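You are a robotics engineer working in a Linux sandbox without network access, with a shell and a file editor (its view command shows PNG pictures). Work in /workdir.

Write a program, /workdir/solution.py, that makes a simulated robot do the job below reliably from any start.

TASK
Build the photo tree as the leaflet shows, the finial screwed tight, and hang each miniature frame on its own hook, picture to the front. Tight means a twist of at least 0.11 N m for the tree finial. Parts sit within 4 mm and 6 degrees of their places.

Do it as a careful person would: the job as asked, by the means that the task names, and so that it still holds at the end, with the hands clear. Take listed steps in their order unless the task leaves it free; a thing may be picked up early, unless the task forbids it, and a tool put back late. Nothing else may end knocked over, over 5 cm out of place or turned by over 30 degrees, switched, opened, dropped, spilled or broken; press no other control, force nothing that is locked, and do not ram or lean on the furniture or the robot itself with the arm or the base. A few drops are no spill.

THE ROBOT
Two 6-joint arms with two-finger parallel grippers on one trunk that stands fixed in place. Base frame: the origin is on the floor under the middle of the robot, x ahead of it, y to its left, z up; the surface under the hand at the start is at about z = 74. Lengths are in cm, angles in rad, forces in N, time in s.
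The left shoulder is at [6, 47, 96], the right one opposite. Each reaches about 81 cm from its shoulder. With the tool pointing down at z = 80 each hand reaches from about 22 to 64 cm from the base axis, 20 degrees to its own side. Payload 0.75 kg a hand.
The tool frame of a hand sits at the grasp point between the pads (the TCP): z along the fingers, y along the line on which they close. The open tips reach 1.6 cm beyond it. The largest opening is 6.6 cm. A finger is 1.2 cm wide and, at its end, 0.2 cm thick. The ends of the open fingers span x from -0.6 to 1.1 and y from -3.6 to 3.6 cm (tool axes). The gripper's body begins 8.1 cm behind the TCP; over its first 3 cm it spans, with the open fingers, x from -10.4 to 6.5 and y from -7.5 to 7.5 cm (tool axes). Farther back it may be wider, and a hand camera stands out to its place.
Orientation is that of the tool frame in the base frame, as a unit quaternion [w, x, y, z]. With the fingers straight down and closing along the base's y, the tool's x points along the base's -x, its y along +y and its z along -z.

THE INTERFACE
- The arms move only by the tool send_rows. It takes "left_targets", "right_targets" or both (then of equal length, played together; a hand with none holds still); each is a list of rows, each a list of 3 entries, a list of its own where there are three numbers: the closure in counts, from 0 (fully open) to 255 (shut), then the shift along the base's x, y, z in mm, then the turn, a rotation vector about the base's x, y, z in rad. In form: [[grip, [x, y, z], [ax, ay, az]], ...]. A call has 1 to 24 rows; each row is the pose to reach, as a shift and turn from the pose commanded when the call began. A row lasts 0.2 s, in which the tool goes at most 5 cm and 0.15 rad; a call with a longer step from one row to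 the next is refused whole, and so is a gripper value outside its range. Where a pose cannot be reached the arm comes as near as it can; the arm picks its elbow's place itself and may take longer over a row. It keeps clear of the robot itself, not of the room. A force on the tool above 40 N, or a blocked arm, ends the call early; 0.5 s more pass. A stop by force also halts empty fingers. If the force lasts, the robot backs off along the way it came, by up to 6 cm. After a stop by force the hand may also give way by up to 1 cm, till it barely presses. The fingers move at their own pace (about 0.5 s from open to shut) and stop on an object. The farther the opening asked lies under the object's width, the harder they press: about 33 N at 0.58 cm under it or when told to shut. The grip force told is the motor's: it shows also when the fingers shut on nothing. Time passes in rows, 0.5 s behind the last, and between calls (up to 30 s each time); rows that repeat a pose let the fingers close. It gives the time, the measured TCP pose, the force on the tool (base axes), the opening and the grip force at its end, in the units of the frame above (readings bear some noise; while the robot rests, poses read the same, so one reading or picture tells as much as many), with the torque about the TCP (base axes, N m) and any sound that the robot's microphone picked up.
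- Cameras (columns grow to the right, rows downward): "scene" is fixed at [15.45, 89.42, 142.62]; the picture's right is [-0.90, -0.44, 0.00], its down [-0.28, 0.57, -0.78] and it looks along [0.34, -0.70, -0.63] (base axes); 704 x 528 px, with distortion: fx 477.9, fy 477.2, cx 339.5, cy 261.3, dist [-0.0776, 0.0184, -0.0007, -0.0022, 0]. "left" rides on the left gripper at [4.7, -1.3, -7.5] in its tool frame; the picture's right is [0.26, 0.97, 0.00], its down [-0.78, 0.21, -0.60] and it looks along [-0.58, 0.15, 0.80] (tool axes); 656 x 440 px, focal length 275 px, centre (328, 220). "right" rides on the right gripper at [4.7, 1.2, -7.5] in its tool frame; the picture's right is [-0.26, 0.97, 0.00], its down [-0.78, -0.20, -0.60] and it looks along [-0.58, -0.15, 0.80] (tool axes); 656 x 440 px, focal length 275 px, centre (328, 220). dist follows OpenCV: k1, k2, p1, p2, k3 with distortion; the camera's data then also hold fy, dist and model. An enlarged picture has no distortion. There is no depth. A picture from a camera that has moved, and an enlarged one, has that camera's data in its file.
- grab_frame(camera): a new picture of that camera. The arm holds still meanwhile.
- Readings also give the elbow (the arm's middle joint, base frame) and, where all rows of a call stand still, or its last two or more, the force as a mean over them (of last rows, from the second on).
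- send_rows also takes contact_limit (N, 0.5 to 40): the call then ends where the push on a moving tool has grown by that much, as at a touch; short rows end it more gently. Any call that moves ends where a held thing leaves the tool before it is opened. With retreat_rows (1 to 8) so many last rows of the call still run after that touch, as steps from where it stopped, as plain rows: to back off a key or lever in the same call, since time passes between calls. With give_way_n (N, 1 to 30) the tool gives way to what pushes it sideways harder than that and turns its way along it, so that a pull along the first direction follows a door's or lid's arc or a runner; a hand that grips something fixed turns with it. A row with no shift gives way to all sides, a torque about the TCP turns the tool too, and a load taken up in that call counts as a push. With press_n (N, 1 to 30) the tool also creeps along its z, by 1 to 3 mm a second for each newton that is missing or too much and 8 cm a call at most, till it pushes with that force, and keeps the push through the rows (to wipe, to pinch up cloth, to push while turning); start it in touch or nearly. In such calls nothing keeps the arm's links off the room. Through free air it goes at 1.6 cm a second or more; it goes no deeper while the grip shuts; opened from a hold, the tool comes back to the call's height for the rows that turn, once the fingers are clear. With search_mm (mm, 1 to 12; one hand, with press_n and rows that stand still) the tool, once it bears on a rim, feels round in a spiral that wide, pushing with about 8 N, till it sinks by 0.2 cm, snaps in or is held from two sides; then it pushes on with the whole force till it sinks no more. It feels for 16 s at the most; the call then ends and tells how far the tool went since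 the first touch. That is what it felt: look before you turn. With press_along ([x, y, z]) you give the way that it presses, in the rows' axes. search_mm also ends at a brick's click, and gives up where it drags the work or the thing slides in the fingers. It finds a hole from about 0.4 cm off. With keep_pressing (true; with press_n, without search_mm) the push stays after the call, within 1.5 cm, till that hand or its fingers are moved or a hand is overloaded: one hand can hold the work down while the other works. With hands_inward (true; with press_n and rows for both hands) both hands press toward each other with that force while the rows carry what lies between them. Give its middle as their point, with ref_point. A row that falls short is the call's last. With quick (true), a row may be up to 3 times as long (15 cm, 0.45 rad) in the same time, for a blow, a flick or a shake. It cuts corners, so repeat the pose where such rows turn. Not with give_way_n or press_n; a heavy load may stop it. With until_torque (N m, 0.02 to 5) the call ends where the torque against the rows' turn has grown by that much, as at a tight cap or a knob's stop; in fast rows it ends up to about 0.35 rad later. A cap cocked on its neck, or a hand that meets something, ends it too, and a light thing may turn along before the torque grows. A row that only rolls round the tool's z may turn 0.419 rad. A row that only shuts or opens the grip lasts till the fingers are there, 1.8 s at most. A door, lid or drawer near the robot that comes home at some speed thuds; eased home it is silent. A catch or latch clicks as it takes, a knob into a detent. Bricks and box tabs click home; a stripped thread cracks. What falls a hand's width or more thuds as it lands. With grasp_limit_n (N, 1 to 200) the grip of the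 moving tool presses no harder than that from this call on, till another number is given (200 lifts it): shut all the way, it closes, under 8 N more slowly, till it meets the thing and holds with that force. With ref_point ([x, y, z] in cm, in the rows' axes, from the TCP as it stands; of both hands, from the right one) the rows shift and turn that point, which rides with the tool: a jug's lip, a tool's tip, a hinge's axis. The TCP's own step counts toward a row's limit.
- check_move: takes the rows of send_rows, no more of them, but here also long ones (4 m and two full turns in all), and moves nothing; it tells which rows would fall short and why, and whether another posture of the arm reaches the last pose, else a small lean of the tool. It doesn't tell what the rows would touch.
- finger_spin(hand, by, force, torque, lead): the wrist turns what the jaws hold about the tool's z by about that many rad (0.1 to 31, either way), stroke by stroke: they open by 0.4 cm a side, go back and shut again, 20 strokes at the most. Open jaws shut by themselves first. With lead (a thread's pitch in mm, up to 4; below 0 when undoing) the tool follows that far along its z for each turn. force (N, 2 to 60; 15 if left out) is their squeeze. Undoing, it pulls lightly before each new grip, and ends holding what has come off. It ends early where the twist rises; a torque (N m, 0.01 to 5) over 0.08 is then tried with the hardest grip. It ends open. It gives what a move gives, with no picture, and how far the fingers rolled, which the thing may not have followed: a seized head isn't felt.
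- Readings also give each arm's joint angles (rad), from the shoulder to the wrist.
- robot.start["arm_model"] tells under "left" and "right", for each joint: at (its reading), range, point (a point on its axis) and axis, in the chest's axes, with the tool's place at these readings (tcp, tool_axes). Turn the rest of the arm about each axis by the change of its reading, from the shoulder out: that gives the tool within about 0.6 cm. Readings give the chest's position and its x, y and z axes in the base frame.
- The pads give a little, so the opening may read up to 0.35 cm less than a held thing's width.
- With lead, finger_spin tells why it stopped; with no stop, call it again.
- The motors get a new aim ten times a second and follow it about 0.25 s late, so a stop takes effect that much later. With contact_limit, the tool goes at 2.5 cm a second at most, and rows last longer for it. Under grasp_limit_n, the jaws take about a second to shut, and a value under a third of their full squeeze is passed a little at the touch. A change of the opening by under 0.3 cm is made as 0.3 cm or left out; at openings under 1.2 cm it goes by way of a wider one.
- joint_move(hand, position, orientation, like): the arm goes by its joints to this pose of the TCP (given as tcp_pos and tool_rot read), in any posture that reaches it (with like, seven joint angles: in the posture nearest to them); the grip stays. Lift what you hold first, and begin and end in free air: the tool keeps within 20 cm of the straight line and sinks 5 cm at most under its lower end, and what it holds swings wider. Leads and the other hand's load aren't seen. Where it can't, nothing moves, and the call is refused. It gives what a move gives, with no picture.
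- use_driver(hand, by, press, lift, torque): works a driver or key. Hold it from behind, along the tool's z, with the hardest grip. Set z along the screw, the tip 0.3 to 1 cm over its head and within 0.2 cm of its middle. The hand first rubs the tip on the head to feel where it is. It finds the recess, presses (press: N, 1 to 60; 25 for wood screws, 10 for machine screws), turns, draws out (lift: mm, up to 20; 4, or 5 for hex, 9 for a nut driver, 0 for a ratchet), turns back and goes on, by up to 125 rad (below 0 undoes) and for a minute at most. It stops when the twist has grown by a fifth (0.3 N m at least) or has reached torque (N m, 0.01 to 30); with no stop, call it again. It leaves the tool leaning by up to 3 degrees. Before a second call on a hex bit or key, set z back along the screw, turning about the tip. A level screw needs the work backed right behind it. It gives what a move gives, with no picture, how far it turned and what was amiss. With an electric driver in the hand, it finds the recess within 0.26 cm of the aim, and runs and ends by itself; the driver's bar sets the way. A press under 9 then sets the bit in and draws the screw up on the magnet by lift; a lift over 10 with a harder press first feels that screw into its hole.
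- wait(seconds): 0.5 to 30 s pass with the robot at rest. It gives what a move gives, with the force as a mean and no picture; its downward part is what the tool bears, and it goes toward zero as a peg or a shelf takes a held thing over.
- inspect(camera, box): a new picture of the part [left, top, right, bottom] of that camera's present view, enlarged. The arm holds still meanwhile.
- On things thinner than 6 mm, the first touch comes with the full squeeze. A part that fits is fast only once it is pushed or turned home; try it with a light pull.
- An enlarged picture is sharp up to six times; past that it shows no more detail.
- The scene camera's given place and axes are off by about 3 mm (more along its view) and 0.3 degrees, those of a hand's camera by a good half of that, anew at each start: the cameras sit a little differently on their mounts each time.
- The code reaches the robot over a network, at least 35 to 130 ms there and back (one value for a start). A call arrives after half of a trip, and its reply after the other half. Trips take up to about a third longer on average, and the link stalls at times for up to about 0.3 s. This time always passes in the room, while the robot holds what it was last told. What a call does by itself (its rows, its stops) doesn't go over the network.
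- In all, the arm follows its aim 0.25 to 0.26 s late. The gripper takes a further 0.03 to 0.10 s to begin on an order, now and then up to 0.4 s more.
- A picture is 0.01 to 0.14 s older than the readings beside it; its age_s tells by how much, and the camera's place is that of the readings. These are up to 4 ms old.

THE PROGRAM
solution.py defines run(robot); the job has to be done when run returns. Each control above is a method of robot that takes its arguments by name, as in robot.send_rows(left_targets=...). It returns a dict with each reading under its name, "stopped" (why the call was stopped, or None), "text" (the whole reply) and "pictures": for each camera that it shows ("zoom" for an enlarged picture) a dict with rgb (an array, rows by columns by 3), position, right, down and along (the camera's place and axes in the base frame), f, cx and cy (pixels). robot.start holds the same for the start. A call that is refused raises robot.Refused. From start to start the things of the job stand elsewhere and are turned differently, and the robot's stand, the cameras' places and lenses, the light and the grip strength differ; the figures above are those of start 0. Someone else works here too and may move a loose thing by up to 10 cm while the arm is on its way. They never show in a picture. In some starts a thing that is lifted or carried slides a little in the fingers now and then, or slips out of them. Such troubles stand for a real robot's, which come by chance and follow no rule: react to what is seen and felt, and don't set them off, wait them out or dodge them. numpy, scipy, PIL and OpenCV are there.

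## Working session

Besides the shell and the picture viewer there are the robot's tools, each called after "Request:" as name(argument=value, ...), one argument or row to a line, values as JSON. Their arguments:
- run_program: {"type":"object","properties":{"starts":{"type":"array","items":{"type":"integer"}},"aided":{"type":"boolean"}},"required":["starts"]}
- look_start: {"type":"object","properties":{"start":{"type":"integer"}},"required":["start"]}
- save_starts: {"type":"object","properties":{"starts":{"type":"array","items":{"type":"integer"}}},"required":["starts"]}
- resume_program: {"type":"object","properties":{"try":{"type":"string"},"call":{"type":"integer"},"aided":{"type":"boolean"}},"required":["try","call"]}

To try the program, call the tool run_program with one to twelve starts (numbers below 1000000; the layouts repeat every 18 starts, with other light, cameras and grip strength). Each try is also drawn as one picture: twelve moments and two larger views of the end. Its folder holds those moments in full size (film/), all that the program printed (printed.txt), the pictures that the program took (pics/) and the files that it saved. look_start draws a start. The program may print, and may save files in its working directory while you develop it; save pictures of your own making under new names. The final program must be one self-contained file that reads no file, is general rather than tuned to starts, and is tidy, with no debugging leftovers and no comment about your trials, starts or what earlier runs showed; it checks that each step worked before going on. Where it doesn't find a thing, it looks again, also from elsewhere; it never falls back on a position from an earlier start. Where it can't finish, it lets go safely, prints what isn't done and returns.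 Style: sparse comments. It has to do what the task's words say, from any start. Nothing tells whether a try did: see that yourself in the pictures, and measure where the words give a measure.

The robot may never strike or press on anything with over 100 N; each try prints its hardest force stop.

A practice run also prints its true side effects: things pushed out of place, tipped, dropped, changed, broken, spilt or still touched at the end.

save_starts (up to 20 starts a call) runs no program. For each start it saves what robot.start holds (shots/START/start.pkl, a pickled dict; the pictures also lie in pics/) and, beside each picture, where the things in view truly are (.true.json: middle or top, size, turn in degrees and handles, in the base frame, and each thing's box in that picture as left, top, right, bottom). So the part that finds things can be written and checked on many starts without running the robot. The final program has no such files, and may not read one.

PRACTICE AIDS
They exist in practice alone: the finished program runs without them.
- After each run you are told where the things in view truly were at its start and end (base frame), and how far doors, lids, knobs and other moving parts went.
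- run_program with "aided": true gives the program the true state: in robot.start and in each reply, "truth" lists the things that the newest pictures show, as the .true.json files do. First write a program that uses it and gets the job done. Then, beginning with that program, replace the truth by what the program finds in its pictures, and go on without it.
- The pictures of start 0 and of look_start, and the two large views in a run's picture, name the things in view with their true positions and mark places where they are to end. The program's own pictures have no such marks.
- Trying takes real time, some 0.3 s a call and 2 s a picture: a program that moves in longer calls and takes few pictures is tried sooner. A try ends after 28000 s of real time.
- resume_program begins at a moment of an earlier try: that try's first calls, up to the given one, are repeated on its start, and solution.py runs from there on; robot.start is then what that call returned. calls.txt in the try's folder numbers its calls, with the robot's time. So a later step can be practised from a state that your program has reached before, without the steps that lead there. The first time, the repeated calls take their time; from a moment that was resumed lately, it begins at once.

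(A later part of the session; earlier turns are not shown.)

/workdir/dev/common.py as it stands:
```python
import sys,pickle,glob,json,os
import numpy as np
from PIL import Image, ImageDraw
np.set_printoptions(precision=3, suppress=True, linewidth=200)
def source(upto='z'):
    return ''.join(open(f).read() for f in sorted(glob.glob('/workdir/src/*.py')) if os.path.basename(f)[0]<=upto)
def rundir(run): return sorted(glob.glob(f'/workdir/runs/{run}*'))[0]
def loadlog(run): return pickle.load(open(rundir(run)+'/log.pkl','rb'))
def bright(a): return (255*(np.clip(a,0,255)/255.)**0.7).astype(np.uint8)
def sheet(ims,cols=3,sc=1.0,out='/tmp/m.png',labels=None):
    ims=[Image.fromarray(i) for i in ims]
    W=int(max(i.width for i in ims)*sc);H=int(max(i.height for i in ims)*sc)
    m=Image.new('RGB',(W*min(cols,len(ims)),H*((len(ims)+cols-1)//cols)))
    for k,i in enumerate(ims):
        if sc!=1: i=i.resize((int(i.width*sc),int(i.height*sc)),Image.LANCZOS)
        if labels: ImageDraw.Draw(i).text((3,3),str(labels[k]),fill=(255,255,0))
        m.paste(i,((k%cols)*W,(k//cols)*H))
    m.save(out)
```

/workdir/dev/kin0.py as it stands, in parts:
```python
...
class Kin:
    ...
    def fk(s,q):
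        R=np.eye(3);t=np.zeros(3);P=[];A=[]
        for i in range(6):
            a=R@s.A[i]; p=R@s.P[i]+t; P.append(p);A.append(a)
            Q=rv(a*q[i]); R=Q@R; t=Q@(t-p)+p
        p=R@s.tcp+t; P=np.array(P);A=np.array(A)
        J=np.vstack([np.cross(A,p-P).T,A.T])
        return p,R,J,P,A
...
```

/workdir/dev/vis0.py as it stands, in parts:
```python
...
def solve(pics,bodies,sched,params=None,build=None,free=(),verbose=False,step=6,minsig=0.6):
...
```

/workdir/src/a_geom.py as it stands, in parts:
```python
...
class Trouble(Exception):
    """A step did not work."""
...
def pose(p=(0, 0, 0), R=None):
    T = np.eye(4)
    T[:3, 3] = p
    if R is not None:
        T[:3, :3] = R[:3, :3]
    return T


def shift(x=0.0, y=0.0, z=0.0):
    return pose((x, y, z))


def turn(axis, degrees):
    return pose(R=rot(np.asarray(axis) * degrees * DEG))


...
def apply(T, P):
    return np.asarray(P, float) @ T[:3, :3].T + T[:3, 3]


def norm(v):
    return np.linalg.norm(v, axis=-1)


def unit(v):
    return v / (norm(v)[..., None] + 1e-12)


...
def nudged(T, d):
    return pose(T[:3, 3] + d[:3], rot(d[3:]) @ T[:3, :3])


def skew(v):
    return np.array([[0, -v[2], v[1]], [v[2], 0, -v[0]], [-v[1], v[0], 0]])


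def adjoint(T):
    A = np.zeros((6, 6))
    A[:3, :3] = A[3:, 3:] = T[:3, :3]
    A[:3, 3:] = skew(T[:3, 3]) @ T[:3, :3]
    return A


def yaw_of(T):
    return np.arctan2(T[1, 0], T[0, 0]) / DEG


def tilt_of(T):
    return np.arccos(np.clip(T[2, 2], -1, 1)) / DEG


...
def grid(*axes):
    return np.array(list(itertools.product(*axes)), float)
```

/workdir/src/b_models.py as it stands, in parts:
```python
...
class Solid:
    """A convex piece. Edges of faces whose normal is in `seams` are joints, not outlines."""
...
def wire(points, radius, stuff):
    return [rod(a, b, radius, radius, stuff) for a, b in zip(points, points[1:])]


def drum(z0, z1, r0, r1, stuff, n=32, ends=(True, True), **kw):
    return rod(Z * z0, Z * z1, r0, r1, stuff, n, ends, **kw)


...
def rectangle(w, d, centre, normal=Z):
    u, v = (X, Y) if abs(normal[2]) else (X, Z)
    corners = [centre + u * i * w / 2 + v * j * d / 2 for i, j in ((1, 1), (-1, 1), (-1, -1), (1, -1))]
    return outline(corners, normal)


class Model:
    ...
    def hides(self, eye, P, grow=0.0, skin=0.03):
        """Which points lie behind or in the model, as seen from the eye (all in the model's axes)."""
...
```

```bash
cd /workdir; cat > src/c_parts.py <<'E'
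# ---------------------------------------------------------------- the kit and the hands

KNOTS = {"long": ((4.11, 0.82), (11.23, 2.38), (14.0, 2.6)),
         "middle": ((3.08, 0.8), (7.76, 2.38), (9.5, 2.6)),
         "short": ((2.09, 0.73), (4.24, 2.38), (5.0, 2.6))}
TRUNK_TOP, HUB_TOP, FOOT_TOP, BOARD_TOP, BAIL_TOP = 6.3, 1.2, 2.0, 0.6, 7.85
SLOT_Y = -4.2
TRUNK_SPOTS = {"lower trunk": (9.5, 3.5), "upper trunk": (9.5, 10.5), "threaded trunk": (9.5, -3.5)}
SEATS = {"long": (-10, 0), "middle": (-4, 4), "short": (2, 8.5)}
HOLDERS = grid((1.05, 9.57), (-8.33, 0, 8.33))[:, ::-1]
PLATE_SPOT = (0, -7.5)
# From the leaflet: each frame's branch and side (-1 is left, seen from the front).
HOOKS = {"red": ("long", -1), "blue": ("long", 1), "green": ("middle", -1), "yellow": ("middle", 1),
         "white": ("short", -1), "purple": ("short", 1)}


def tenon(z0, z1):
    square = grid((-1, 1), (-1, 1))
    rings = ((0.45, z0), (0.45, z1 - 0.2), (0.31, z1))
    return Solid(np.vstack([np.c_[square * r, np.full(4, z)] for r, z in rings]), "brass")


def trunk_model(threaded):
    wood = [drum(0, 2.0, 1.094, 1.093, "bark", ends=(True, False)),
            drum(2.0, 3.9, 1.093, 0.978, "bark", ends=(False, False)),
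            drum(3.9, TRUNK_TOP, 0.978, 1.086, "bark", ends=(False, True))]
    stud = [tenon(TRUNK_TOP, 7.47), drum(7.47, 8.47, 0.29, 0.29, "steel", 16, (False, True))]
    return Model(wood + (stud if threaded else [tenon(TRUNK_TOP, 9.1)]), rectangle(0.98, 0.98, 0 * Z, -Z))


def branch_model(knots):
    solids = [box((2.19, 2.19, HUB_TOP), Z * HUB_TOP / 2, "iron")]
    for side in (-1, 1):
        x, z = side * knots[-1][0], knots[-1][1]
        solids += wire([(side * 0.9, 0, 0.6)] + [(side * a, 0, b) for a, b in knots], 0.345, "iron")
        solids += wire([(x, 0, z), (x, -2.2, z), (x, -2.6, z + 0.5)], 0.19, "brass")
    return Model(solids, rectangle(0.98, 0.98, Z * HUB_TOP) + rectangle(0.98, 0.98, 0 * Z, -Z))


def frame_model(colour):
    bail = [(-0.8, 0, 5.8), (-1.0, 0, 6.87), (0, 0, BAIL_TOP), (1.0, 0, 6.87), (0.8, 0, 5.8)]
    return Model([box((5.2, 0.94, 5.8), Z * 2.9, colour)] + wire(bail, 0.12, "brass"),
                 rectangle(4.05, 4.65, np.array([0, -0.47, 2.9]), -Y))


def board_model(depth, blocks):
    solids = [box(size, (x, y, BOARD_TOP + size[2] / 2), "wood") for size, (x, y) in blocks]
    return Model([box((25, depth, BOARD_TOP), Z * BOARD_TOP / 2, "wood")] + solids, spacing=0.7)


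FOOT = Model([drum(0, 1.86, 6.99, 6.99, "marble", 72, (True, False)),
              drum(1.86, FOOT_TOP, 6.99, 6.85, "marble", 72, (False, True), creases=False), tenon(FOOT_TOP, 3.6)],
             rectangle(6.12, 0.48, np.array([0, SLOT_Y, FOOT_TOP])))
FINIAL = Model([drum(0, 1.11, 0.8, 0.8, "brass", ends=(True, False)),
                drum(1.11, 1.49, 0.8, 1.29, "brass", ends=(False, False)), drum(1.49, 2.54, 1.29, 1.29, "brass"),
                drum(2.54, 3.0, 1.29, 0.7, "brass", ends=(False, True))], spacing=0.3)
PLATE = Model([box((6.0, 0.36, 2.8), Z * 1.4, "brass")])
PLAIN_TRUNK, THREADED_TRUNK = trunk_model(False), trunk_model(True)
BRANCHES = {name: branch_model(knots) for name, knots in KNOTS.items()}
FRAMES = {colour: frame_model(colour) for colour in HOOKS}
BRANCH_BOARD = board_model(31, [((1.55, 1.55, 1.2), at) for at in SEATS.values()])
FRAME_BOARD = board_model(24, [((6.4, 2.2, 0.97), at) for at in HOLDERS] + [((7.2, 1.6, 0.8), PLATE_SPOT)])

FINGER = np.array([[.81, 0, 1.65], [-.17, 0, 1.62], [.81, .19, 1.65], [-.17, .19, 1.62],
                   [2.3, .52, -4], [-2.6, .67, -5], [1.92, 2.72, -4], [-2.6, 3.0, -5]])
KNUCKLE = np.array([[x, y, z] for y in (0.6, 2.9) for x, z in (
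    (2.0, -3.9), (2.7, -4.3), (3.0, -5.0), (2.8, -5.7), (2.0, -8.1), (-3.6, -8.1), (-3.0, -4.6))])
PINCH = np.array([0.32, 0.0, 1.15])
OPEN = 6.59
PALM = [box((7.0, 15.0, 3.0), (0, 0, -9.6), "hand", drawn=False),
        box((8.0, 9.0, 8.0), (0, 0, -14.5), "hand", drawn=False),
        box((8.4, 5.2, 6.0), (-6.2, 0, -11.1), "hand", drawn=False)]


def fingers(opening):
    return [Solid((shape + Y * opening / 2) * (1, side, 1), "hand", creases=False, drawn=shape is FINGER)
            for side in (-1, 1) for shape in (FINGER, KNUCKLE)]


@lru_cache(maxsize=None)
def hand_model(side, opening):
    camera = box((3.6, 3.6, 4.0), (4.7, -1.25 * side, -9.6), "hand", drawn=False)
    return Model(fingers(opening) + PALM + [camera], spacing=0.8)


E
cat > src/d_state.py <<'E'
# ---------------------------------------------------------------- what is known, and how well

class Belief:
    """One Kalman filter over the poses of all things and the hidden errors of arms and cameras."""

    def __init__(self):
        self.nodes, self.cov = [], np.zeros((0, 0))

    def add(self, node, sigma):
        self.nodes.append(node)
        self.cov = block_diag(self.cov, np.diag(np.square(sigma)))
        return slice(len(self.cov) - len(sigma), len(self.cov))

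    def root(self):
        power, axes = np.linalg.eigh(self.cov)
        return axes * np.sqrt(np.maximum(power, 0))

    def nudge(self, d):
        for node in self.nodes:
            node.nudge(d[node.at])

    def fade(self, at, keep, sigma):
        self.cov[at] *= keep
        self.cov[:, at] *= keep
        self.cov[at, at] += np.diag(np.square(sigma))


def spread(across, up, lean, spin):
    return np.array([across, across, up, lean * DEG, lean * DEG, spin * DEG])


class Thing:
    """A part or a camera. Its pose is kept relative to what carries it."""

    def __init__(self, belief, name, model, parent, local, sigma):
        self.belief, self.name, self.model, self.parent, self.local = belief, name, model, parent, local
        self.at = belief.add(self, sigma)

    @property
    def T(self):
        return self.parent.T @ self.local if self.parent else self.local

    def axes(self):
        return adjoint(pose(self.T[:3, 3], self.parent.T if self.parent else None))

    def jacobian(self):
        """The twist about the base's origin that a change of the filter's state gives to this thing."""
        J = self.parent.jacobian() if self.parent else np.zeros((6, len(self.belief.cov)))
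        J[:, self.at] += self.axes()
        return J

    def nudge(self, d):
        self.local = nudged(self.local, d)

    def put(self, parent, local, sigma):
        self.parent, self.local = parent, local
        self.belief.fade(self.at, 0, sigma)

    def loosen(self, sigma):
        self.belief.fade(self.at, 1, sigma)

    def pass_to(self, parent, sigma):
        """Change the carrier, keeping the pose and what is known of it."""
        J = self.jacobian() - (parent.jacobian() if parent else 0)
        self.parent, self.local = parent, inv(parent.T) @ self.T if parent else self.T
        F = np.eye(J.shape[1])
        F[self.at] = np.linalg.solve(self.axes(), J)
        self.belief.cov = F @ self.belief.cov @ F.T
        self.loosen(sigma)

    def doubt(self, other, point):
        """Standard deviation, in the worst direction, of one of its points relative to another thing."""
        J = np.c_[np.eye(3), -skew(apply(self.T, point))] @ (self.jacobian() - other.jacobian())
        return np.sqrt(np.linalg.eigvalsh(J @ self.belief.cov @ J.T)[-1])


E
cat > src/e_vision.py <<'E'
# ---------------------------------------------------------------- fitting models to pictures

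OPPONENT = np.array([[1 / 3, 1 / 3, 1 / 3], [0.8, -0.8, 0], [0.4, 0.4, -0.8]], np.float32)


class Picture:
    def __init__(self, shot, eye, blockers):
        self.rgb, self.eye, self.f, self.blockers = shot["rgb"], eye, shot["f"], blockers
        self.middle = np.array([shot["cx"], shot["cy"]]) - 0.5
        self.size = np.array(self.rgb.shape[1::-1])
        self.T = eye.T
        smooth = cv2.GaussianBlur(self.rgb.astype(np.float32), (0, 0), 0.8) @ OPPONENT.T
        grain = np.median(norm(smooth[::3, 2::3] - smooth[::3, :-2:3])) / 2
        self.image = smooth / max(grain, 0.3)

    def project(self, P):
        Q = (P - self.T[:3, 3]) @ self.T[:3, :3]
        z = np.maximum(Q[..., 2], 1e-3)
        return Q[..., :2] / z[..., None] * self.f + self.middle, z

    def rays(self, pixels):
        pixels = np.asarray(pixels, float)
        return np.concatenate([(pixels - self.middle) / self.f, np.ones_like(pixels[..., :1])], -1) @ self.T[:3, :3].T

    def shows(self, P, things=()):
        u, z = self.project(P)
        seen = (z > 2) & (u > 4).all(1) & (u < self.size - 5).all(1)
        for model, T, grow in self.blockers + [(t.model, t.T, 0.0) for t in things]:
            if seen.any():
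                seen[seen] = ~model.hides(apply(inv(T), self.T[:3, 3]), apply(inv(T), P[seen]), grow)
        return seen

    @lru_cache(maxsize=8)
    def edge_maps(self, shrink):
        """Edge strength by direction, eight of them, on a shrunk and softened picture."""
        image = cv2.resize(self.image, None, fx=1 / shrink, fy=1 / shrink, interpolation=cv2.INTER_AREA)
        gx, gy = (cv2.Sobel(image, cv2.CV_32F, *d) / 8 for d in ((1, 0), (0, 1)))
        maps = []
        for angle in np.arange(8) * np.pi / 8:
            c, s = np.cos(angle), np.sin(angle)
            g = np.maximum(norm(gx * c + gy * s) - 2 * norm(gy * c - gx * s), 0).astype(np.float32)
            g = cv2.dilate(g * g / (g * g + 16), np.ones((3, 3)))
            maps.append(np.pad(cv2.GaussianBlur(g, (0, 0), 1.2), 1))
        return np.array(maps)

    def edge_score(self, pixels, normals, shrink):
        maps = self.edge_maps(shrink)
        way = np.round(np.arctan2(normals[..., 1], normals[..., 0]) * 8 / np.pi).astype(int) % 8
        u = np.clip((pixels + 0.5) / shrink + 1, 0, np.array(maps.shape[:0:-1]) - 1).astype(int)
        return maps[way, u[..., 1], u[..., 0]]


class Sight:
    """Points along the edges of one thing that a picture should show."""

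    def __init__(self, picture, thing, things, step=5):
        self.picture, self.thing, model, T = picture, thing, thing.model, thing.T
        eye = apply(inv(T), picture.T[:3, 3])
        front1, front2 = (((eye - model.a) * n).sum(1) > 0 for n in (model.n1, model.n2))
        k = np.flatnonzero((front1 != front2) | (front1 & front2 & model.crease))
        along = model.b[k] - model.a[k]
        middle = model.a[k] + along / 2 - eye
        length = np.minimum(norm(np.cross(along, unit(middle))) * picture.f / norm(middle), 4000) + 1e-6
        at = np.arange(step / 2, length.sum(), step)
        i = np.searchsorted(np.cumsum(length), at)
        P = model.b[k[i]] - along[i] * ((np.cumsum(length)[i] - at) / length[i])[:, None]
        seen = picture.shows(apply(T, P), things)
        self.P, self.edge = P[seen], k[i][seen]
        self.rim = (front1 != front2)[self.edge]
        self.u, self.z = picture.project(apply(T, self.P))
        self.tangent = unit(picture.project(apply(T, self.P + 0.01 * unit(along[i][seen])))[0] - self.u)
        self.normal = self.tangent[:, ::-1] * (1, -1)
        self.match = np.zeros(len(self.P))

    def slopes(self, directions):
        """How far the points move along these picture directions, per twist of the thing about its origin."""
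        picture, T = self.picture, self.thing.T
        W = apply(T, self.P)
        u, z = picture.project(W)
        g = np.c_[directions * picture.f, -((u - picture.middle) * directions).sum(1)] / z[:, None]
        g = g @ picture.T[:3, :3].T
        return np.c_[g, np.cross(W - T[:3, 3], g)]

    def chain(self):
        return adjoint(pose(-self.thing.T[:3, 3])) @ (self.thing.jacobian() - self.picture.eye.jacobian())

    def probe(self, reach):
        """Candidate edges on the normal through each point."""
        steps = np.arange(-reach - 2, reach + 3)
        profile = 0
        for slide in (-2, 0, 2):
            at = ((self.u + slide * self.tangent)[:, None] + steps[:, None] * self.normal[:, None]).astype(np.float32)
            profile += cv2.remap(self.picture.image, at, None, cv2.INTER_LINEAR, borderMode=cv2.BORDER_REPLICATE) / 3
        g = norm(profile[:, 2:] - profile[:, :-2]) / 2
        before, here, after = g[:, :-2], g[:, 1:-1], g[:, 2:]
        self.strength = np.where((here >= before) & (here > after) & (here > 1.2), here ** 2 / (here ** 2 + 9), 0)
        self.offset = steps[2:-2] + np.clip((before - after) / np.minimum(2 * (before + after) - 4 * here, -1e-6), -.5, .5)

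    def evidence(self, width):
        """Information on the thing's twist, capped by what the model's own errors allow."""
        u = self.picture.project(apply(self.thing.T, self.P))[0]
        miss = self.offset - ((u - self.u) * self.normal).sum(1)[:, None]
        weight = self.strength * np.exp(-0.5 * (miss / width) ** 2)
        best = np.arange(len(u)), weight.argmax(1)
        self.match, J = weight[best], self.slopes(self.normal)
        weighted = J.T * self.match / (2 * max(width, 1.0) ** 2)
        A, g = weighted @ J, weighted @ miss[best]
        centre = apply(self.thing.T, self.P.mean(0))
        ray = centre - self.picture.T[:3, 3]
        move = adjoint(pose(centre - self.thing.T[:3, 3]))
        floor = move @ block_diag(np.eye(3) * 0.01 ** 2 + np.outer(ray, ray) * 0.005 ** 2, np.eye(3) * 0.003 ** 2) @ move.T
        cap = np.linalg.inv(np.eye(6) + A @ floor)
        return cap @ A, cap @ g


def sights_of(picture, targets, things, step=5):
    picture.T = picture.eye.T
    return [s for s in (Sight(picture, t, things, step) for t in targets) if len(s.P) >= 6]


def lock_on(picture, sights, root):
    """Coarse alignment: the draw from the present doubt that lays the most model edges on picture edges."""
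    motion = np.concatenate([np.stack([s.slopes(np.tile(d, (len(s.P), 1))) for d in np.eye(2)], 1) @ (s.chain() @ root)
                             for s in sights])
    pick = RANDOM.permutation(len(motion))[:400]
    motion, u, normal = motion[pick], *(np.vstack([getattr(s, a) for s in sights])[pick] for a in ("u", "normal"))
    _, size, modes = np.linalg.svd(motion.reshape(2 * len(pick), -1) / np.sqrt(len(pick)), full_matrices=False)
    n = min(int((size > 1.5).sum()), 8)
    if not n:
        return np.zeros(len(root)), 3 * size[0] + 2
    flat = (motion @ modes[:n].T).reshape(-1, n).T
    shrink = int(np.clip(size[0] / 7, 1, 5))
    draws = RANDOM.normal(size=(4000, n)) * 1.2
    draws[0] = 0
    for jitter in (5, 3.5, 2.5, 1.5, 1, 0):
        score = picture.edge_score(u + (draws @ flat).reshape(len(draws), -1, 2), normal, shrink).mean(1)
        best = draws[np.argsort(0.003 * (draws ** 2).sum(1) - score)[:30]]
        noise = RANDOM.normal(size=(800, n)) * np.minimum(jitter * shrink / size[:n], 0.8)
        draws = np.vstack([best, best[RANDOM.integers(30, size=800)] + noise])
    return best[0] @ modes[:n], 4.0 * shrink + 2


def fit(belief, picture, targets, things, least=0.3):
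    """Update the belief from one picture. Returns how well each target's edges were found, from 0 to 1."""
    sights = sights_of(picture, targets, things)
    if not sights:
        return {}
    root = belief.root()
    y, reach = lock_on(picture, sights, root)
    belief.nudge(root @ y)
    for reach in (reach, max(reach / 2, 4), 4, 3):
        sights = sights_of(picture, targets, things)
        for s in sights:
            s.probe(int(reach) + 1)
        chains = [s.chain() @ root for s in sights]
        for width in np.maximum(reach * np.array([0.5, 0.35, 0.25]), 1.0):
            H, pull = np.eye(len(y)), -y
            for s, chain in zip(sights, chains):
                A, g = s.evidence(width)
                if s.match.mean() > least or reach > 3:
                    H += chain.T @ A @ chain
                    pull = pull + chain.T @ g
            d = np.linalg.solve(H, pull)
            belief.nudge(root @ d)
            picture.T, y = picture.eye.T, y + d
    belief.cov = root @ np.linalg.solve(H, root.T)
    return {s.thing: s for s in sights}


E
cat > src/f_arm.py <<'E'
# ---------------------------------------------------------------- the arms

UPPER, ELBOW_OFFSET, FORE, WRIST = 30.0, 5.955, 30.0, 19.97
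LOW = np.array([-1.6, -1.7, 0.42, -2.95, 0.25, -2.95])
HIGH = np.array([2.2, 1.15, 2.95, 2.95, 2.12, 2.95])
LEVER = np.array([45.0, 50.0, 35.0, 12.0, 20.0, 8.0])
DOWN = np.diag([-1.0, 1, -1, 1])
COUNTS = ((0, 0.99, 1.9, 3.51, 4.99, OPEN), (255, 215, 180, 120, 60, 0))


def about_y(a):
    c, s = np.cos(a), np.sin(a)
    return np.array([[c, 0, s], [0, 1, 0], [-s, 0, c]])


def about_z(a):
    c, s = np.cos(a), np.sin(a)
    return np.array([[c, -s, 0], [s, c, 0], [0, 0, 1]])


def facing(yaw, pitch):
    """Fingers down, then leaned by `pitch` degrees toward the heading `yaw`."""
    return turn(Z, yaw) @ turn(Y, -pitch) @ DOWN


class Linkage:
    """The nominal kinematics of one arm."""

    def __init__(self, side):
        self.side, self.shoulder = side, np.array([6.0, 47.0 * side, 96.0])

    def chain(self, q):
        """The tool's pose, and a point and the direction of each joint's axis."""
        R1 = about_z(-self.side * q[0])
        R3 = R1 @ about_y(q[1] + q[2])
        R4 = R3 @ about_z(-self.side * q[3])
        R6 = R4 @ about_y(q[4]) @ about_z(-self.side * q[5])
        elbow = self.shoulder + R1 @ about_y(q[1]) @ (ELBOW_OFFSET, 0, UPPER)
        wrist = elbow + FORE * R3[:, 2]
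        points = np.array([self.shoulder, self.shoulder, elbow, wrist, wrist, wrist])
        axes = np.array([-self.side * Z, R1[:, 1], R1[:, 1], -self.side * R3[:, 2], R4[:, 1], -self.side * R6[:, 2]])
        return pose(wrist + WRIST * R6[:, 2], R6), points, axes

    def angles(self, T):
        """The posture, elbow up and wrist bent forward, that gives this tool pose; None out of reach."""
        x, y, h = T[:3, 3] - WRIST * T[:3, 2] - self.shoulder
        r, upper = np.hypot(x, y), np.hypot(UPPER, ELBOW_OFFSET)
        cos = (r * r + h * h - upper ** 2 - FORE ** 2) / (2 * upper * FORE)
        if abs(cos) >= 1:
            return None
        heading, bend, lead = np.arctan2(y, x), np.arccos(cos), np.arctan2(ELBOW_OFFSET, UPPER)
        lift = np.arctan2(r, h) - np.arctan2(FORE * np.sin(bend), upper + FORE * cos)
        M = (about_z(heading) @ about_y(lift + bend)).T @ T[:3, :3]
        roll, spin = np.arctan2(M[1, 2], M[0, 2]), np.arctan2(M[2, 1], -M[2, 0])
        return np.array([-self.side * heading, lift - lead, bend + lead, -self.side * roll,
                         np.arccos(np.clip(M[2, 2], -1, 1)), -self.side * spin])

    def reach(self, T, margin=0.0):
        q = self.angles(T)
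        return q if q is not None and (q > LOW + margin).all() and (q < HIGH - margin).all() else None

    def load(self, q):
        """Gravity's torque on each joint, in N m."""
        T, points, axes = self.chain(q)
        centres = np.array([(points[1] + points[2]) / 2, (points[2] + points[3]) / 2, points[3] + 8 * T[:3, 2]])
        weights = np.array([[8, 8, 9], [8, 8, 9], [0, 8, 9], [0, 0, 9], [0, 0, 9], [0, 0, 0]]) / 100
        arm = weights @ centres - weights.sum(1)[:, None] * points
        return arm[:, 0] * axes[:, 1] - arm[:, 1] * axes[:, 0]

    def balls(self, q):
        """Centres and radii of spheres round the links, the last three round the hand."""
        T, points, _ = self.chain(q)
        t = np.linspace(0, 1, 7)[:, None]
        centres = np.vstack([points[1] + t * (points[2] - points[1]), points[2] + t[1:] * (points[3] - points[2]),
                             apply(T, [(0, 0, -16), (-1.5, 0, -10), (0, 0, -3)])])
        return centres, np.array([7, 5, 4, 4, 4, 5, 6, 6, 5, 4.5, 4.5, 5, 4.5, 5.5, 9.5, 6])


class Arm(Linkage):
    """An arm whose joints stick, sag and read a little wrong. `T` is where its tool truly is."""

    WOBBLE = np.array([2.0, 2.5, 2.5, 4.0, 4.0, 4.0]) / 1000
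    NOISE = np.array([0.5, 0.5, 0.6, 0.8, 0.8, 0.8]) / 1000

    def __init__(self, robot, belief, name):
        super().__init__(1 if name == "left" else -1)
        self.robot, self.belief, self.name = robot, belief, name
        # Joint offsets, joint flex under gravity, the shoulder's place, and what changes from move to move.
        sigma = np.r_[np.full(6, 0.03), 0, 0.002, 0.004, 0.01, 0.01, 0, np.full(3, 0.25), self.WOBBLE]
        self.error, self.at = np.zeros(len(sigma)), belief.add(self, sigma)
        self.slack, self.count, self.held = np.zeros(6), 0, None
        self.read(robot.start)
        self.camera = Thing(belief, name, None, self, self.mount(robot.start), spread(0.15, 0.15, 0.25, 0.25))

    def mount(self, reply):
        shot = reply["pictures"][self.name]
        return inv(self.chain(self.q)[0]) @ camera_pose(shot)

    def read(self, reply):
        q = np.delete(reply[self.name + "_joint angles"], 2)
        w, x, y, z = reply[self.name + "_tool_rot"]
        tool = pose(reply[self.name + "_tcp_pos"], Rotation.from_quat([x, y, z, w]).as_matrix())
        T, points, axes = self.chain(q)
        weight = np.r_[np.full(3, 0.03), np.full(3, 0.5)]
        J = np.vstack([np.cross(axes, T[:3, 3] - points).T, axes.T]) * weight[:, None]
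        self.q = q + np.linalg.solve(J.T @ J + np.eye(6), J.T @ (gap(tool, T) * weight))
        self.opening, self.reply, self.frames = reply[self.name + "_grip_width"], reply, None

    def true_angles(self, q):
        return q + self.error[:6] + self.error[6:12] * self.load(q) + self.error[15:]

    def true_chain(self, q):
        T, points, axes = self.chain(self.true_angles(q))
        return pose(self.error[12:15]) @ T, points + self.error[12:15], axes

    @property
    def T(self):
        self.frames = self.frames or self.true_chain(self.q)
        return self.frames[0]

    @property
    def model(self):
        return hand_model(self.side, round(self.opening, 1))

    def jacobian(self):
        _, points, axes = self.frames or self.true_chain(self.q)
        screws = np.vstack([np.cross(points, axes).T, axes.T])
        J = np.zeros((6, len(self.belief.cov)))
        J[:, self.at] = np.hstack([screws, screws * self.load(self.q), np.eye(6, 3), screws])
        return J

    def nudge(self, d):
        self.error, self.frames = self.error + d, None

    def posture(self, T):
        """The joint readings at which the tool truly has this pose."""
        angles = self.angles(pose(-self.error[12:15]) @ T)
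        if angles is None:
            raise Trouble(f"the {self.name} arm cannot reach there")
        q = angles
        for _ in range(2):
            q = q + angles - self.true_angles(q)
        return q

    def play(self, q):
        """Per joint: how far it hangs below its aim, and half the width of the band in which it sticks."""
        load = self.load(q)
        return (np.array([0, 2.9, 0, 0, 0, 0]) * load / 1000,
                (np.array([3.5, 4.5, 11, 3, 4.5, 3.5]) + np.array([0, 2.0, 0, 0, 0, 0]) * abs(load)) / 1000)

    def aim(self):
        return self.q - self.play(self.q)[0] + self.slack

    def send(self, aims, **how):
        """One call: through these joint aims. Returns why it was stopped, if it was."""
        before, aim = self.q, self.aim()
        origin = self.chain(aim)[0]
        steps = [gap(self.chain(a)[0], origin) for a in aims]
        rows = [[int(self.count), (10 * d[:3]).tolist(), d[3:].tolist()] for d in steps]
        self.read(self.robot.send_rows(**{self.name + "_targets": rows}, **how))
        sag, band = self.play(self.q)
        moved, asked = self.q - before, aims[-1] - aim
        self.slack = np.clip(aims[-1] + sag - self.q, -band, band)
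        self.shaken(norm(moved * LEVER))
        return self.reply["stopped"]

    def shaken(self, travel):
        keep = np.exp(-travel / 15)
        wobble = slice(self.at.stop - 6, self.at.stop)
        self.error[15:] *= keep
        self.belief.fade(wobble, keep, np.hypot(self.WOBBLE * np.sqrt(1 - keep ** 2), self.NOISE * min(travel * 5, 1)))
        self.frames = None


def camera_pose(shot):
    return pose(shot["position"], Rotation.from_matrix(np.array([shot["right"], shot["down"], shot["along"]]).T).as_matrix())


E
cat > /tmp/t1.py <<'E'
import sys,time; sys.path.insert(0,'/workdir/dev')
from common import *
t=time.time(); exec(source('f')); print(time.time()-t)
import kin0
for h,sg in(('left',1),('right',-1)):
    L=Linkage(sg); K=kin0.Kin(h)
    for i in range(3):
        q=LOW+(HIGH-LOW)*RANDOM.random(6); T=L.chain(q)[0]; p,R,J,P,A=K.fk(q)
        print(abs(T[:3,3]-p).max(),abs(T[:3,:3]-R).max(),abs(L.angles(T)-q).max(),L.load(q))
t=time.time(); print(len(FOOT.cloud),len(BRANCHES['long'].cloud),len(FRAMES['red'].cloud),len(FRAME_BOARD.cloud),len(hand_model(1,6.6).cloud),time.time()-t)
E
python3 /tmp/t1.py
```

```text
0.31816792488098145
2.842170943040401e-14 4.440892098500626e-16 3.141592653589793 [ 0.    -6.418 -2.11  -0.08   0.594 -0.   ]
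4.973799150320701e-14 4.996003610813204e-16 4.440892098500626e-16 [-0.     6.919  3.426 -0.315 -0.299  0.   ]
2.842170943040401e-14 6.661338147750939e-16 3.3892876517752697 [ 0.    -4.253  2.086  0.399  0.587  0.   ]
5.684341886080802e-14 5.134781488891349e-16 3.1795979285514067 [-0.    -2.341 -0.447 -0.002  0.718  0.   ]
1.4210854715202004e-14 4.440892098500626e-16 4.440892098500626e-16 [ 0.     0.744  3.307 -0.156 -0.518  0.   ]
1.7763568394002505e-14 2.220446049250313e-16 3.27906286094304 [ 0.    -1.599  0.876 -0.111  0.68   0.   ]
2853 440 332 2086 2201 0.11070537567138672
```

```bash
cd /workdir; cat > dev/viz.py <<'E'
def overlay(picture,sights,sc=1,text=None):
    im=np.ascontiguousarray((255*(picture.rgb/max(np.percentile(picture.rgb,99.5),60)).clip(0,1)**0.8).astype(np.uint8))
    if sc!=1: im=cv2.resize(im,None,fx=sc,fy=sc,interpolation=cv2.INTER_CUBIC)
    for s in sights:
        u=picture.project(apply(s.thing.T,s.P))[0]
        for v,m in zip(u,s.match):
            v=np.round((v+.5)*sc-.5).astype(int)
            cv2.circle(im,(int(v[0]),int(v[1])),1,(0,255,0) if m>0.4 else (255,0,255),-1)
    if text: cv2.putText(im,text,(3,14),0,0.45,(255,255,0),1)
    return im
E
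cat > /tmp/t2.py <<'E'
import sys,time; sys.path.insert(0,'/workdir/dev')
from common import *
exec(source('f')); exec(open('/workdir/dev/viz.py').read())
run=sys.argv[1]; st=int(run.split('start')[1])
class R: start=pickle.load(open(f'/workdir/shots/{st}/start.pkl','rb'))
B=Belief(); arms={h:Arm(R,B,h) for h in('left','right')}
scene=Thing(B,'scene',None,None,camera_pose(R.start['pictures']['scene']),spread(.3,.3,.3,.3))
def at(x,y,z,yaw): return shift(x,y,z)@turn(Z,yaw)
bb=Thing(B,'bb',BRANCH_BOARD,None,at(40.2,27.9,74,-96),spread(.3,.01,.05,1))
mb=Thing(B,'mb',FRAME_BOARD,None,at(41.1,-40,74,-86),spread(.3,.01,.05,1))
W=[bb,mb,Thing(B,'foot',FOOT,None,at(45,-8,74,-90),spread(.3,.01,.05,1))]
for n,p in TRUNK_SPOTS.items(): W.append(Thing(B,n,THREADED_TRUNK if n[0]=='t' else PLAIN_TRUNK,bb,shift(*p,.6),spread(.1,.01,.2,2)))
for n,p in SEATS.items(): W.append(Thing(B,n,BRANCHES[n],bb,shift(*p,1.8)@turn(Z,90),spread(.1,.02,.7,3)))
for n,p in zip(('purple','red','green','blue','yellow','white'),HOLDERS): W.append(Thing(B,n,FRAMES[n],mb,shift(*p,.6),spread(.07,.01,.5,1)))
W.append(Thing(B,'plate',PLATE,mb,shift(*PLATE_SPOT,.6),spread(.07,.01,.5,1)))
W.append(Thing(B,'finial',FINIAL,None,at(27.7,21.8,74.6,0),spread(.2,.01,.1,.1)))
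ims=[]
for e in loadlog(run):
    if e[0]=='rows':
        a=arms[e[1]]; q=a.q; a.read(e[4]); a.shaken(norm((a.q-q)*LEVER))
    if e[0]=='pic':
        c=e[1]; t=time.time()
        eye=scene if c['cam']=='scene' else arms[c['cam']].camera
        if 'dist' in c: continue
        bl=[(a.model,a.T,0.25) for a in arms.values()]
        p=Picture(c,eye,bl); T0=eye.T
        S=fit(B,p,W,W)
        d=gap(eye.T,T0)
        print(c['cam'],int(c['f']),'d',np.round(d[:3]*10,1),np.round(d[3:]/DEG,2),'wob',np.round(eye.parent.error[15:]*1000,1) if eye.parent else '',' '.join(f'{t.name[:3]}{s.match.mean():.2f}' for t,s in S.items()),f'{time.time()-t:.1f}s')
        ims.append(overlay(p,S.values()))
for a in arms.values(): print(a.error[:6]*1000,a.error[6:12]*1000,a.error[12:15],gap(a.camera.local,a.mount(R.start) if 0 else a.camera.local))
for t in W: print(t.name,t.local[:3,3],yaw_of(t.local),tilt_of(t.local))
pickle.dump(ims,open('/tmp/ims.pkl','wb'))
E
python3 /tmp/t2.py 008_start4
```

```text
scene 4008 d [-0.7 -1.7  0.8] [-0.2   0.33 -0.25] wob  mb0.74 foo0.88 0.2s
scene 3592 d [-0.6  0.1  0.9] [-0.01  0.03  0.02] wob  bb0.80 lon0.84 mid0.64 sho0.00 0.3s
scene 3831 d [-0.3  0.2  0.4] [ 0.   -0.01 -0.  ] wob  bb0.73 low0.67 thr0.86 lon0.94 mid0.62 sho0.00 0.3s
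scene 3806 d [ 0.3 -0.4  0.2] [-0.01  0.03  0.01] wob  bb0.94 low0.63 thr0.86 mid0.42 sho0.00 fin0.81 0.3s
scene 3989 d [0.4 0.1 0.6] [-0.    0.04  0.01] wob  mb0.82 pur0.81 red0.81 gre0.84 blu0.84 yel0.87 whi0.81 pla0.92 0.4s
left 274 d [0. 0. 0.] [0. 0. 0.] wob [0. 0. 0. 0. 0. 0.]  0.0s
left 900 d [0. 0. 0.] [0. 0. 0.] wob [0. 0. 0. 0. 0. 0.]  0.0s
right 274 d [0. 0. 0.] [0. 0. 0.] wob [0. 0. 0. 0. 0. 0.]  0.0s
right 900 d [0. 0. 0.] [0. 0. 0.] wob [0. 0. 0. 0. 0. 0.]  0.0s
left 274 d [0. 0. 0.] [0. 0. 0.] wob [0. 0. 0. 0. 0. 0.]  0.0s
left 900 d [0. 0. 0.] [0. 0. 0.] wob [0. 0. 0. 0. 0. 0.]  0.0s
right 274 d [0. 0. 0.] [0. 0. 0.] wob [0. 0. 0. 0. 0. 0.]  0.0s
right 900 d [0. 0. 0.] [0. 0. 0.] wob [0. 0. 0. 0. 0. 0.]  0.0s
left 274 d [0. 0. 0.] [0. 0. 0.] wob [0. 0. 0. 0. 0. 0.]  0.0s
left 900 d [0. 0. 0.] [0. 0. 0.] wob [0. 0. 0. 0. 0. 0.]  0.0s
right 274 d [0. 0. 0.] [0. 0. 0.] wob [0. 0. 0. 0. 0. 0.]  0.0s
right 900 d [0. 0. 0.] [0. 0. 0.] wob [0. 0. 0. 0. 0. 0.]  0.0s
left 274 d [0. 0. 0.] [0. 0. 0.] wob [0. 0. 0. 0. 0. 0.]  0.0s
left 900 d [0. 0. 0.] [0. 0. 0.] wob [0. 0. 0. 0. 0. 0.]  0.0s
right 274 d [0. 0. 0.] [0. 0. 0.] wob [0. 0. 0. 0. 0. 0.]  0.0s
right 900 d [0. 0. 0.] [0. 0. 0.] wob [0. 0. 0. 0. 0. 0.]  0.0s
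left 274 d [0. 0. 0.] [0. 0. 0.] wob [0. 0. 0. 0. 0. 0.]  0.0s
left 900 d [0. 0. 0.] [0. 0. 0.] wob [0. 0. 0. 0. 0. 0.]  0.0s
right 274 d [0. 0. 0.] [0. 0. 0.] wob [0. 0. 0. 0. 0. 0.]  0.0s
right 900 d [0. 0. 0.] [0. 0. 0.] wob [0. 0. 0. 0. 0. 0.]  0.0s
left 274 d [0. 0. 0.] [0. 0. 0.] wob [0. 0. 0. 0. 0. 0.]  0.0s
left 545 d [0. 0. 0.] [0. 0. 0.] wob [0. 0. 0. 0. 0. 0.]  0.0s
right 274 d [0. 0. 0.] [0. 0. 0.] wob [0. 0. 0. 0. 0. 0.]  0.0s
right 545 d [0. 0. 0.] [0. 0. 0.] wob [0. 0. 0. 0. 0. 0.]  0.0s
left 274 d [0. 0. 0.] [0. 0. 0.] wob [0. 0. 0. 0. 0. 0.]  0.0s
left 822 d [0. 0. 0.] [0. 0. 0.] wob [0. 0. 0. 0. 0. 0.]  0.0s
left 1069 d [0. 0. 0.] [0. 0. 0.] wob [0. 0. 0. 0. 0. 0.]  0.0s
left 1088 d [0. 0. 0.] [0. 0. 0.] wob [0. 0. 0. 0. 0. 0.]  0.0s
left 753 d [0. 0. 0.] [0. 0. 0.] wob [0. 0. 0. 0. 0. 0.]  0.0s
left 656 d [0. 0. 0.] [0. 0. 0.] wob [0. 0. 0. 0. 0. 0.]  0.0s
left 274 d [0. 0. 0.] [0. 0. 0.] wob [0. 0. 0. 0. 0. 0.]  0.0s
left 685 d [0. 0. 0.] [0. 0. 0.] wob [0. 0. 0. 0. 0. 0.]  0.0s
left 1078 d [0. 0. 0.] [0. 0. 0.] wob [0. 0. 0. 0. 0. 0.]  0.0s
left 1277 d [0. 0. 0.] [0. 0. 0.] wob [0. 0. 0. 0. 0. 0.]  0.0s
left 1184 d [0. 0. 0.] [0. 0. 0.] wob [0. 0. 0. 0. 0. 0.]  0.0s
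left 1129 d [0. 0. 0.] [0. 0. 0.] wob [0. 0. 0. 0. 0. 0.]  0.0s
left 1050 d [0. 0. 0.] [0. 0. 0.] wob [0. 0. 0. 0. 0. 0.]  0.0s
left 1418 d [0. 0. 0.] [0. 0. 0.] wob [0. 0. 0. 0. 0. 0.]  0.0s
left 274 d [0. 0. 0.] [0. 0. 0.] wob [0. 0. 0. 0. 0. 0.]  0.0s
left 653 d [0. 0. 0.] [0. 0. 0.] wob [0. 0. 0. 0. 0. 0.]  0.0s
left 1147 d [0. 0. 0.] [0. 0. 0.] wob [0. 0. 0. 0. 0. 0.]  0.0s
left 1473 d [0. 0. 0.] [0. 0. 0.] wob [0. 0. 0. 0. 0. 0.]  0.0s
left 1491 d [0. 0. 0.] [0. 0. 0.] wob [0. 0. 0. 0. 0. 0.]  0.0s
left 1438 d [0. 0. 0.] [0. 0. 0.] wob [0. 0. 0. 0. 0. 0.]  0.0s
left 1024 d [0. 0. 0.] [0. 0. 0.] wob [0. 0. 0. 0. 0. 0.]  0.0s
left 1473 d [0. 0. 0.] [0. 0. 0.] wob [0. 0. 0. 0. 0. 0.]  0.0s
left 1632 d [0. 0. 0.] [0. 0. 0.] wob [0. 0. 0. 0. 0. 0.]  0.0s
left 274 d [0. 0. 0.] [0. 0. 0.] wob [0. 0. 0. 0. 0. 0.]  0.0s
left 922 d [0. 0. 0.] [0. 0. 0.] wob [0. 0. 0. 0. 0. 0.]  0.0s
left 1285 d [0. 0. 0.] [0. 0. 0.] wob [0. 0. 0. 0. 0. 0.]  0.0s
left 1388 d [0. 0. 0.] [0. 0. 0.] wob [0. 0. 0. 0. 0. 0.]  0.0s
left 933 d [0. 0. 0.] [0. 0. 0.] wob [0. 0. 0. 0. 0. 0.]  0.0s
left 702 d [0. 0. 0.] [0. 0. 0.] wob [0. 0. 0. 0. 0. 0.]  0.0s
left 1161 d [0. 0. 0.] [0. 0. 0.] wob [0. 0. 0. 0. 0. 0.]  0.0s
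left 1549 d [0. 0. 0.] [0. 0. 0.] wob [0. 0. 0. 0. 0. 0.]  0.0s
left 274 d [0. 0. 0.] [0. 0. 0.] wob [0. 0. 0. 0. 0. 0.]  0.0s
left 1050 d [0. 0. 0.] [0. 0. 0.] wob [0. 0. 0. 0. 0. 0.]  0.0s
left 1208 d [0. 0. 0.] [0. 0. 0.] wob [0. 0. 0. 0. 0. 0.]  0.0s
left 1053 d [0. 0. 0.] [0. 0. 0.] wob [0. 0. 0. 0. 0. 0.]  0.0s
left 744 d [0. 0. 0.] [0. 0. 0.] wob [0. 0. 0. 0. 0. 0.]  0.0s
left 776 d [0. 0. 0.] [0. 0. 0.] wob [0. 0. 0. 0. 0. 0.]  0.0s
left 274 d [0. 0. 0.] [0. 0. 0.] wob [0. 0. 0. 0. 0. 0.]  0.0s
left 905 d [0. 0. 0.] [0. 0. 0.] wob [0. 0. 0. 0. 0. 0.]  0.0s
left 837 d [0. 0. 0.] [0. 0. 0.] wob [0. 0. 0. 0. 0. 0.]  0.0s
left 1652 d [0. 0. 0.] [0. 0. 0.] wob [0. 0. 0. 0. 0. 0.]  0.0s
right 274 d [0. 0. 0.] [0. 0. 0.] wob [0. 0. 0. 0. 0. 0.]  0.0s
right 1059 d [0. 0. 0.] [0. 0. 0.] wob [0. 0. 0. 0. 0. 0.]  0.0s
right 989 d [0. 0. 0.] [0. 0. 0.] wob [0. 0. 0. 0. 0. 0.]  0.0s
right 1373 d [0. 0. 0.] [0. 0. 0.] wob [0. 0. 0. 0. 0. 0.]  0.0s
right 1632 d [0. 0. 0.] [0. 0. 0.] wob [0. 0. 0. 0. 0. 0.]  0.0s
right 274 d [0. 0. 0.] [0. 0. 0.] wob [0. 0. 0. 0. 0. 0.]  0.0s
right 760 d [0. 0. 0.] [0. 0. 0.] wob [0. 0. 0. 0. 0. 0.]  0.0s
right 736 d [0. 0. 0.] [0. 0. 0.] wob [0. 0. 0. 0. 0. 0.]  0.0s
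right 614 d [0. 0. 0.] [0. 0. 0.] wob [0. 0. 0. 0. 0. 0.]  0.0s
right 1652 d [0. 0. 0.] [0. 0. 0.] wob [0. 0. 0. 0. 0. 0.]  0.0s
right 274 d [0. 0. 0.] [0. 0. 0.] wob [0. 0. 0. 0. 0. 0.]  0.0s
right 774 d [0. 0. 0.] [0. 0. 0.] wob [0. 0. 0. 0. 0. 0.]  0.0s
right 760 d [0. 0. 0.] [0. 0. 0.] wob [0. 0. 0. 0. 0. 0.]  0.0s
right 641 d [0. 0. 0.] [0. 0. 0.] wob [0. 0. 0. 0. 0. 0.]  0.0s
right 1652 d [0. 0. 0.] [0. 0. 0.] wob [0. 0. 0. 0. 0. 0.]  0.0s
right 274 d [0. 0. 0.] [0. 0. 0.] wob [0. 0. 0. 0. 0. 0.]  0.0s
right 1118 d [0. 0. 0.] [0. 0. 0.] wob [0. 0. 0. 0. 0. 0.]  0.0s
right 888 d [0. 0. 0.] [0. 0. 0.] wob [0. 0. 0. 0. 0. 0.]  0.0s
right 1652 d [0. 0. 0.] [0. 0. 0.] wob [0. 0. 0. 0. 0. 0.]  0.0s
right 1652 d [0. 0. 0.] [0. 0. 0.] wob [0. 0. 0. 0. 0. 0.]  0.0s
right 274 d [0. 0. 0.] [0. 0. 0.] wob [0. 0. 0. 0. 0. 0.]  0.0s
right 682 d [0. 0. 0.] [0. 0. 0.] wob [0. 0. 0. 0. 0. 0.]  0.0s
right 1632 d [0. 0. 0.] [0. 0. 0.] wob [0. 0. 0. 0. 0. 0.]  0.0s
right 1258 d [0. 0. 0.] [0. 0. 0.] wob [0. 0. 0. 0. 0. 0.]  0.0s
right 274 d [0. 0. 0.] [0. 0. 0.] wob [0. 0. 0. 0. 0. 0.]  0.0s
right 649 d [0. 0. 0.] [0. 0. 0.] wob [0. 0. 0. 0. 0. 0.]  0.0s
right 1632 d [0. 0. 0.] [0. 0. 0.] wob [0. 0. 0. 0. 0. 0.]  0.0s
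right 1035 d [0. 0. 0.] [0. 0. 0.] wob [0. 0. 0. 0. 0. 0.]  0.0s
right 274 d [0. 0. 0.] [0. 0. 0.] wob [0. 0. 0. 0. 0. 0.]  0.0s
right 622 d [0. 0. 0.] [0. 0. 0.] wob [0. 0. 0. 0. 0. 0.]  0.0s
right 1632 d [0. 0. 0.] [0. 0. 0.] wob [0. 0. 0. 0. 0. 0.]  0.0s
right 1217 d [0. 0. 0.] [0. 0. 0.] wob [0. 0. 0. 0. 0. 0.]  0.0s
[0. 0. 0. 0. 0. 0.] [0. 0. 0. 0. 0. 0.] [0. 0. 0.] [0. 0. 0. 0. 0. 0.]
[0. 0. 0. 0. 0. 0.] [0. 0. 0. 0. 0. 0.] [0. 0. 0.] [0. 0. 0. 0. 0. 0.]
bb [40.298 27.951 74.   ] -95.72877721457114 0.00262902040774132
mb [ 41.055 -40.037  74.   ] -86.12055815517431 0.016700758469615214
foot [45.044 -7.992 74.   ] -90.04498951691089 0.00542402209521471
lower trunk [9.53  3.516 0.6  ] 0.05255893643136266 0.0030510361898260434
upper trunk [ 9.5 10.5  0.6] 3.227366876048858e-14 0.0
threaded trunk [ 9.525 -3.521  0.6  ] -0.043340683570693275 0.03954520833625417
long [-10.027   0.002   1.799] 90.14807958963053 0.511238783902367
middle [-4.01   4.002  1.799] 89.99632599860585 0.06527489694757022
short [2.  8.5 1.8] 89.99999489229067 0.00016290081714970383
purple [-8.346  1.039  0.6  ] 0.05170866275635997 0.15842970830449365
red [-0.013  1.036  0.599] 0.07155792077385718 0.06563976738357354
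green [8.324 1.041 0.6  ] 0.0009437301933882393 0.08843960079559265
blue [-8.332  9.555  0.6  ] 0.06881063282451952 0.09629815872657045
yellow [-0.006  9.566  0.6  ] 0.001273761486837293 0.11514745638400592
white [8.325 9.576 0.6  ] -0.04624674838614147 0.14920527286746563
plate [ 0.002 -7.479  0.6  ] 0.13880041993640618 0.10822882156976138
finial [27.695 21.863 74.6  ] 0.00012341308998770536 0.007693167297454118
```

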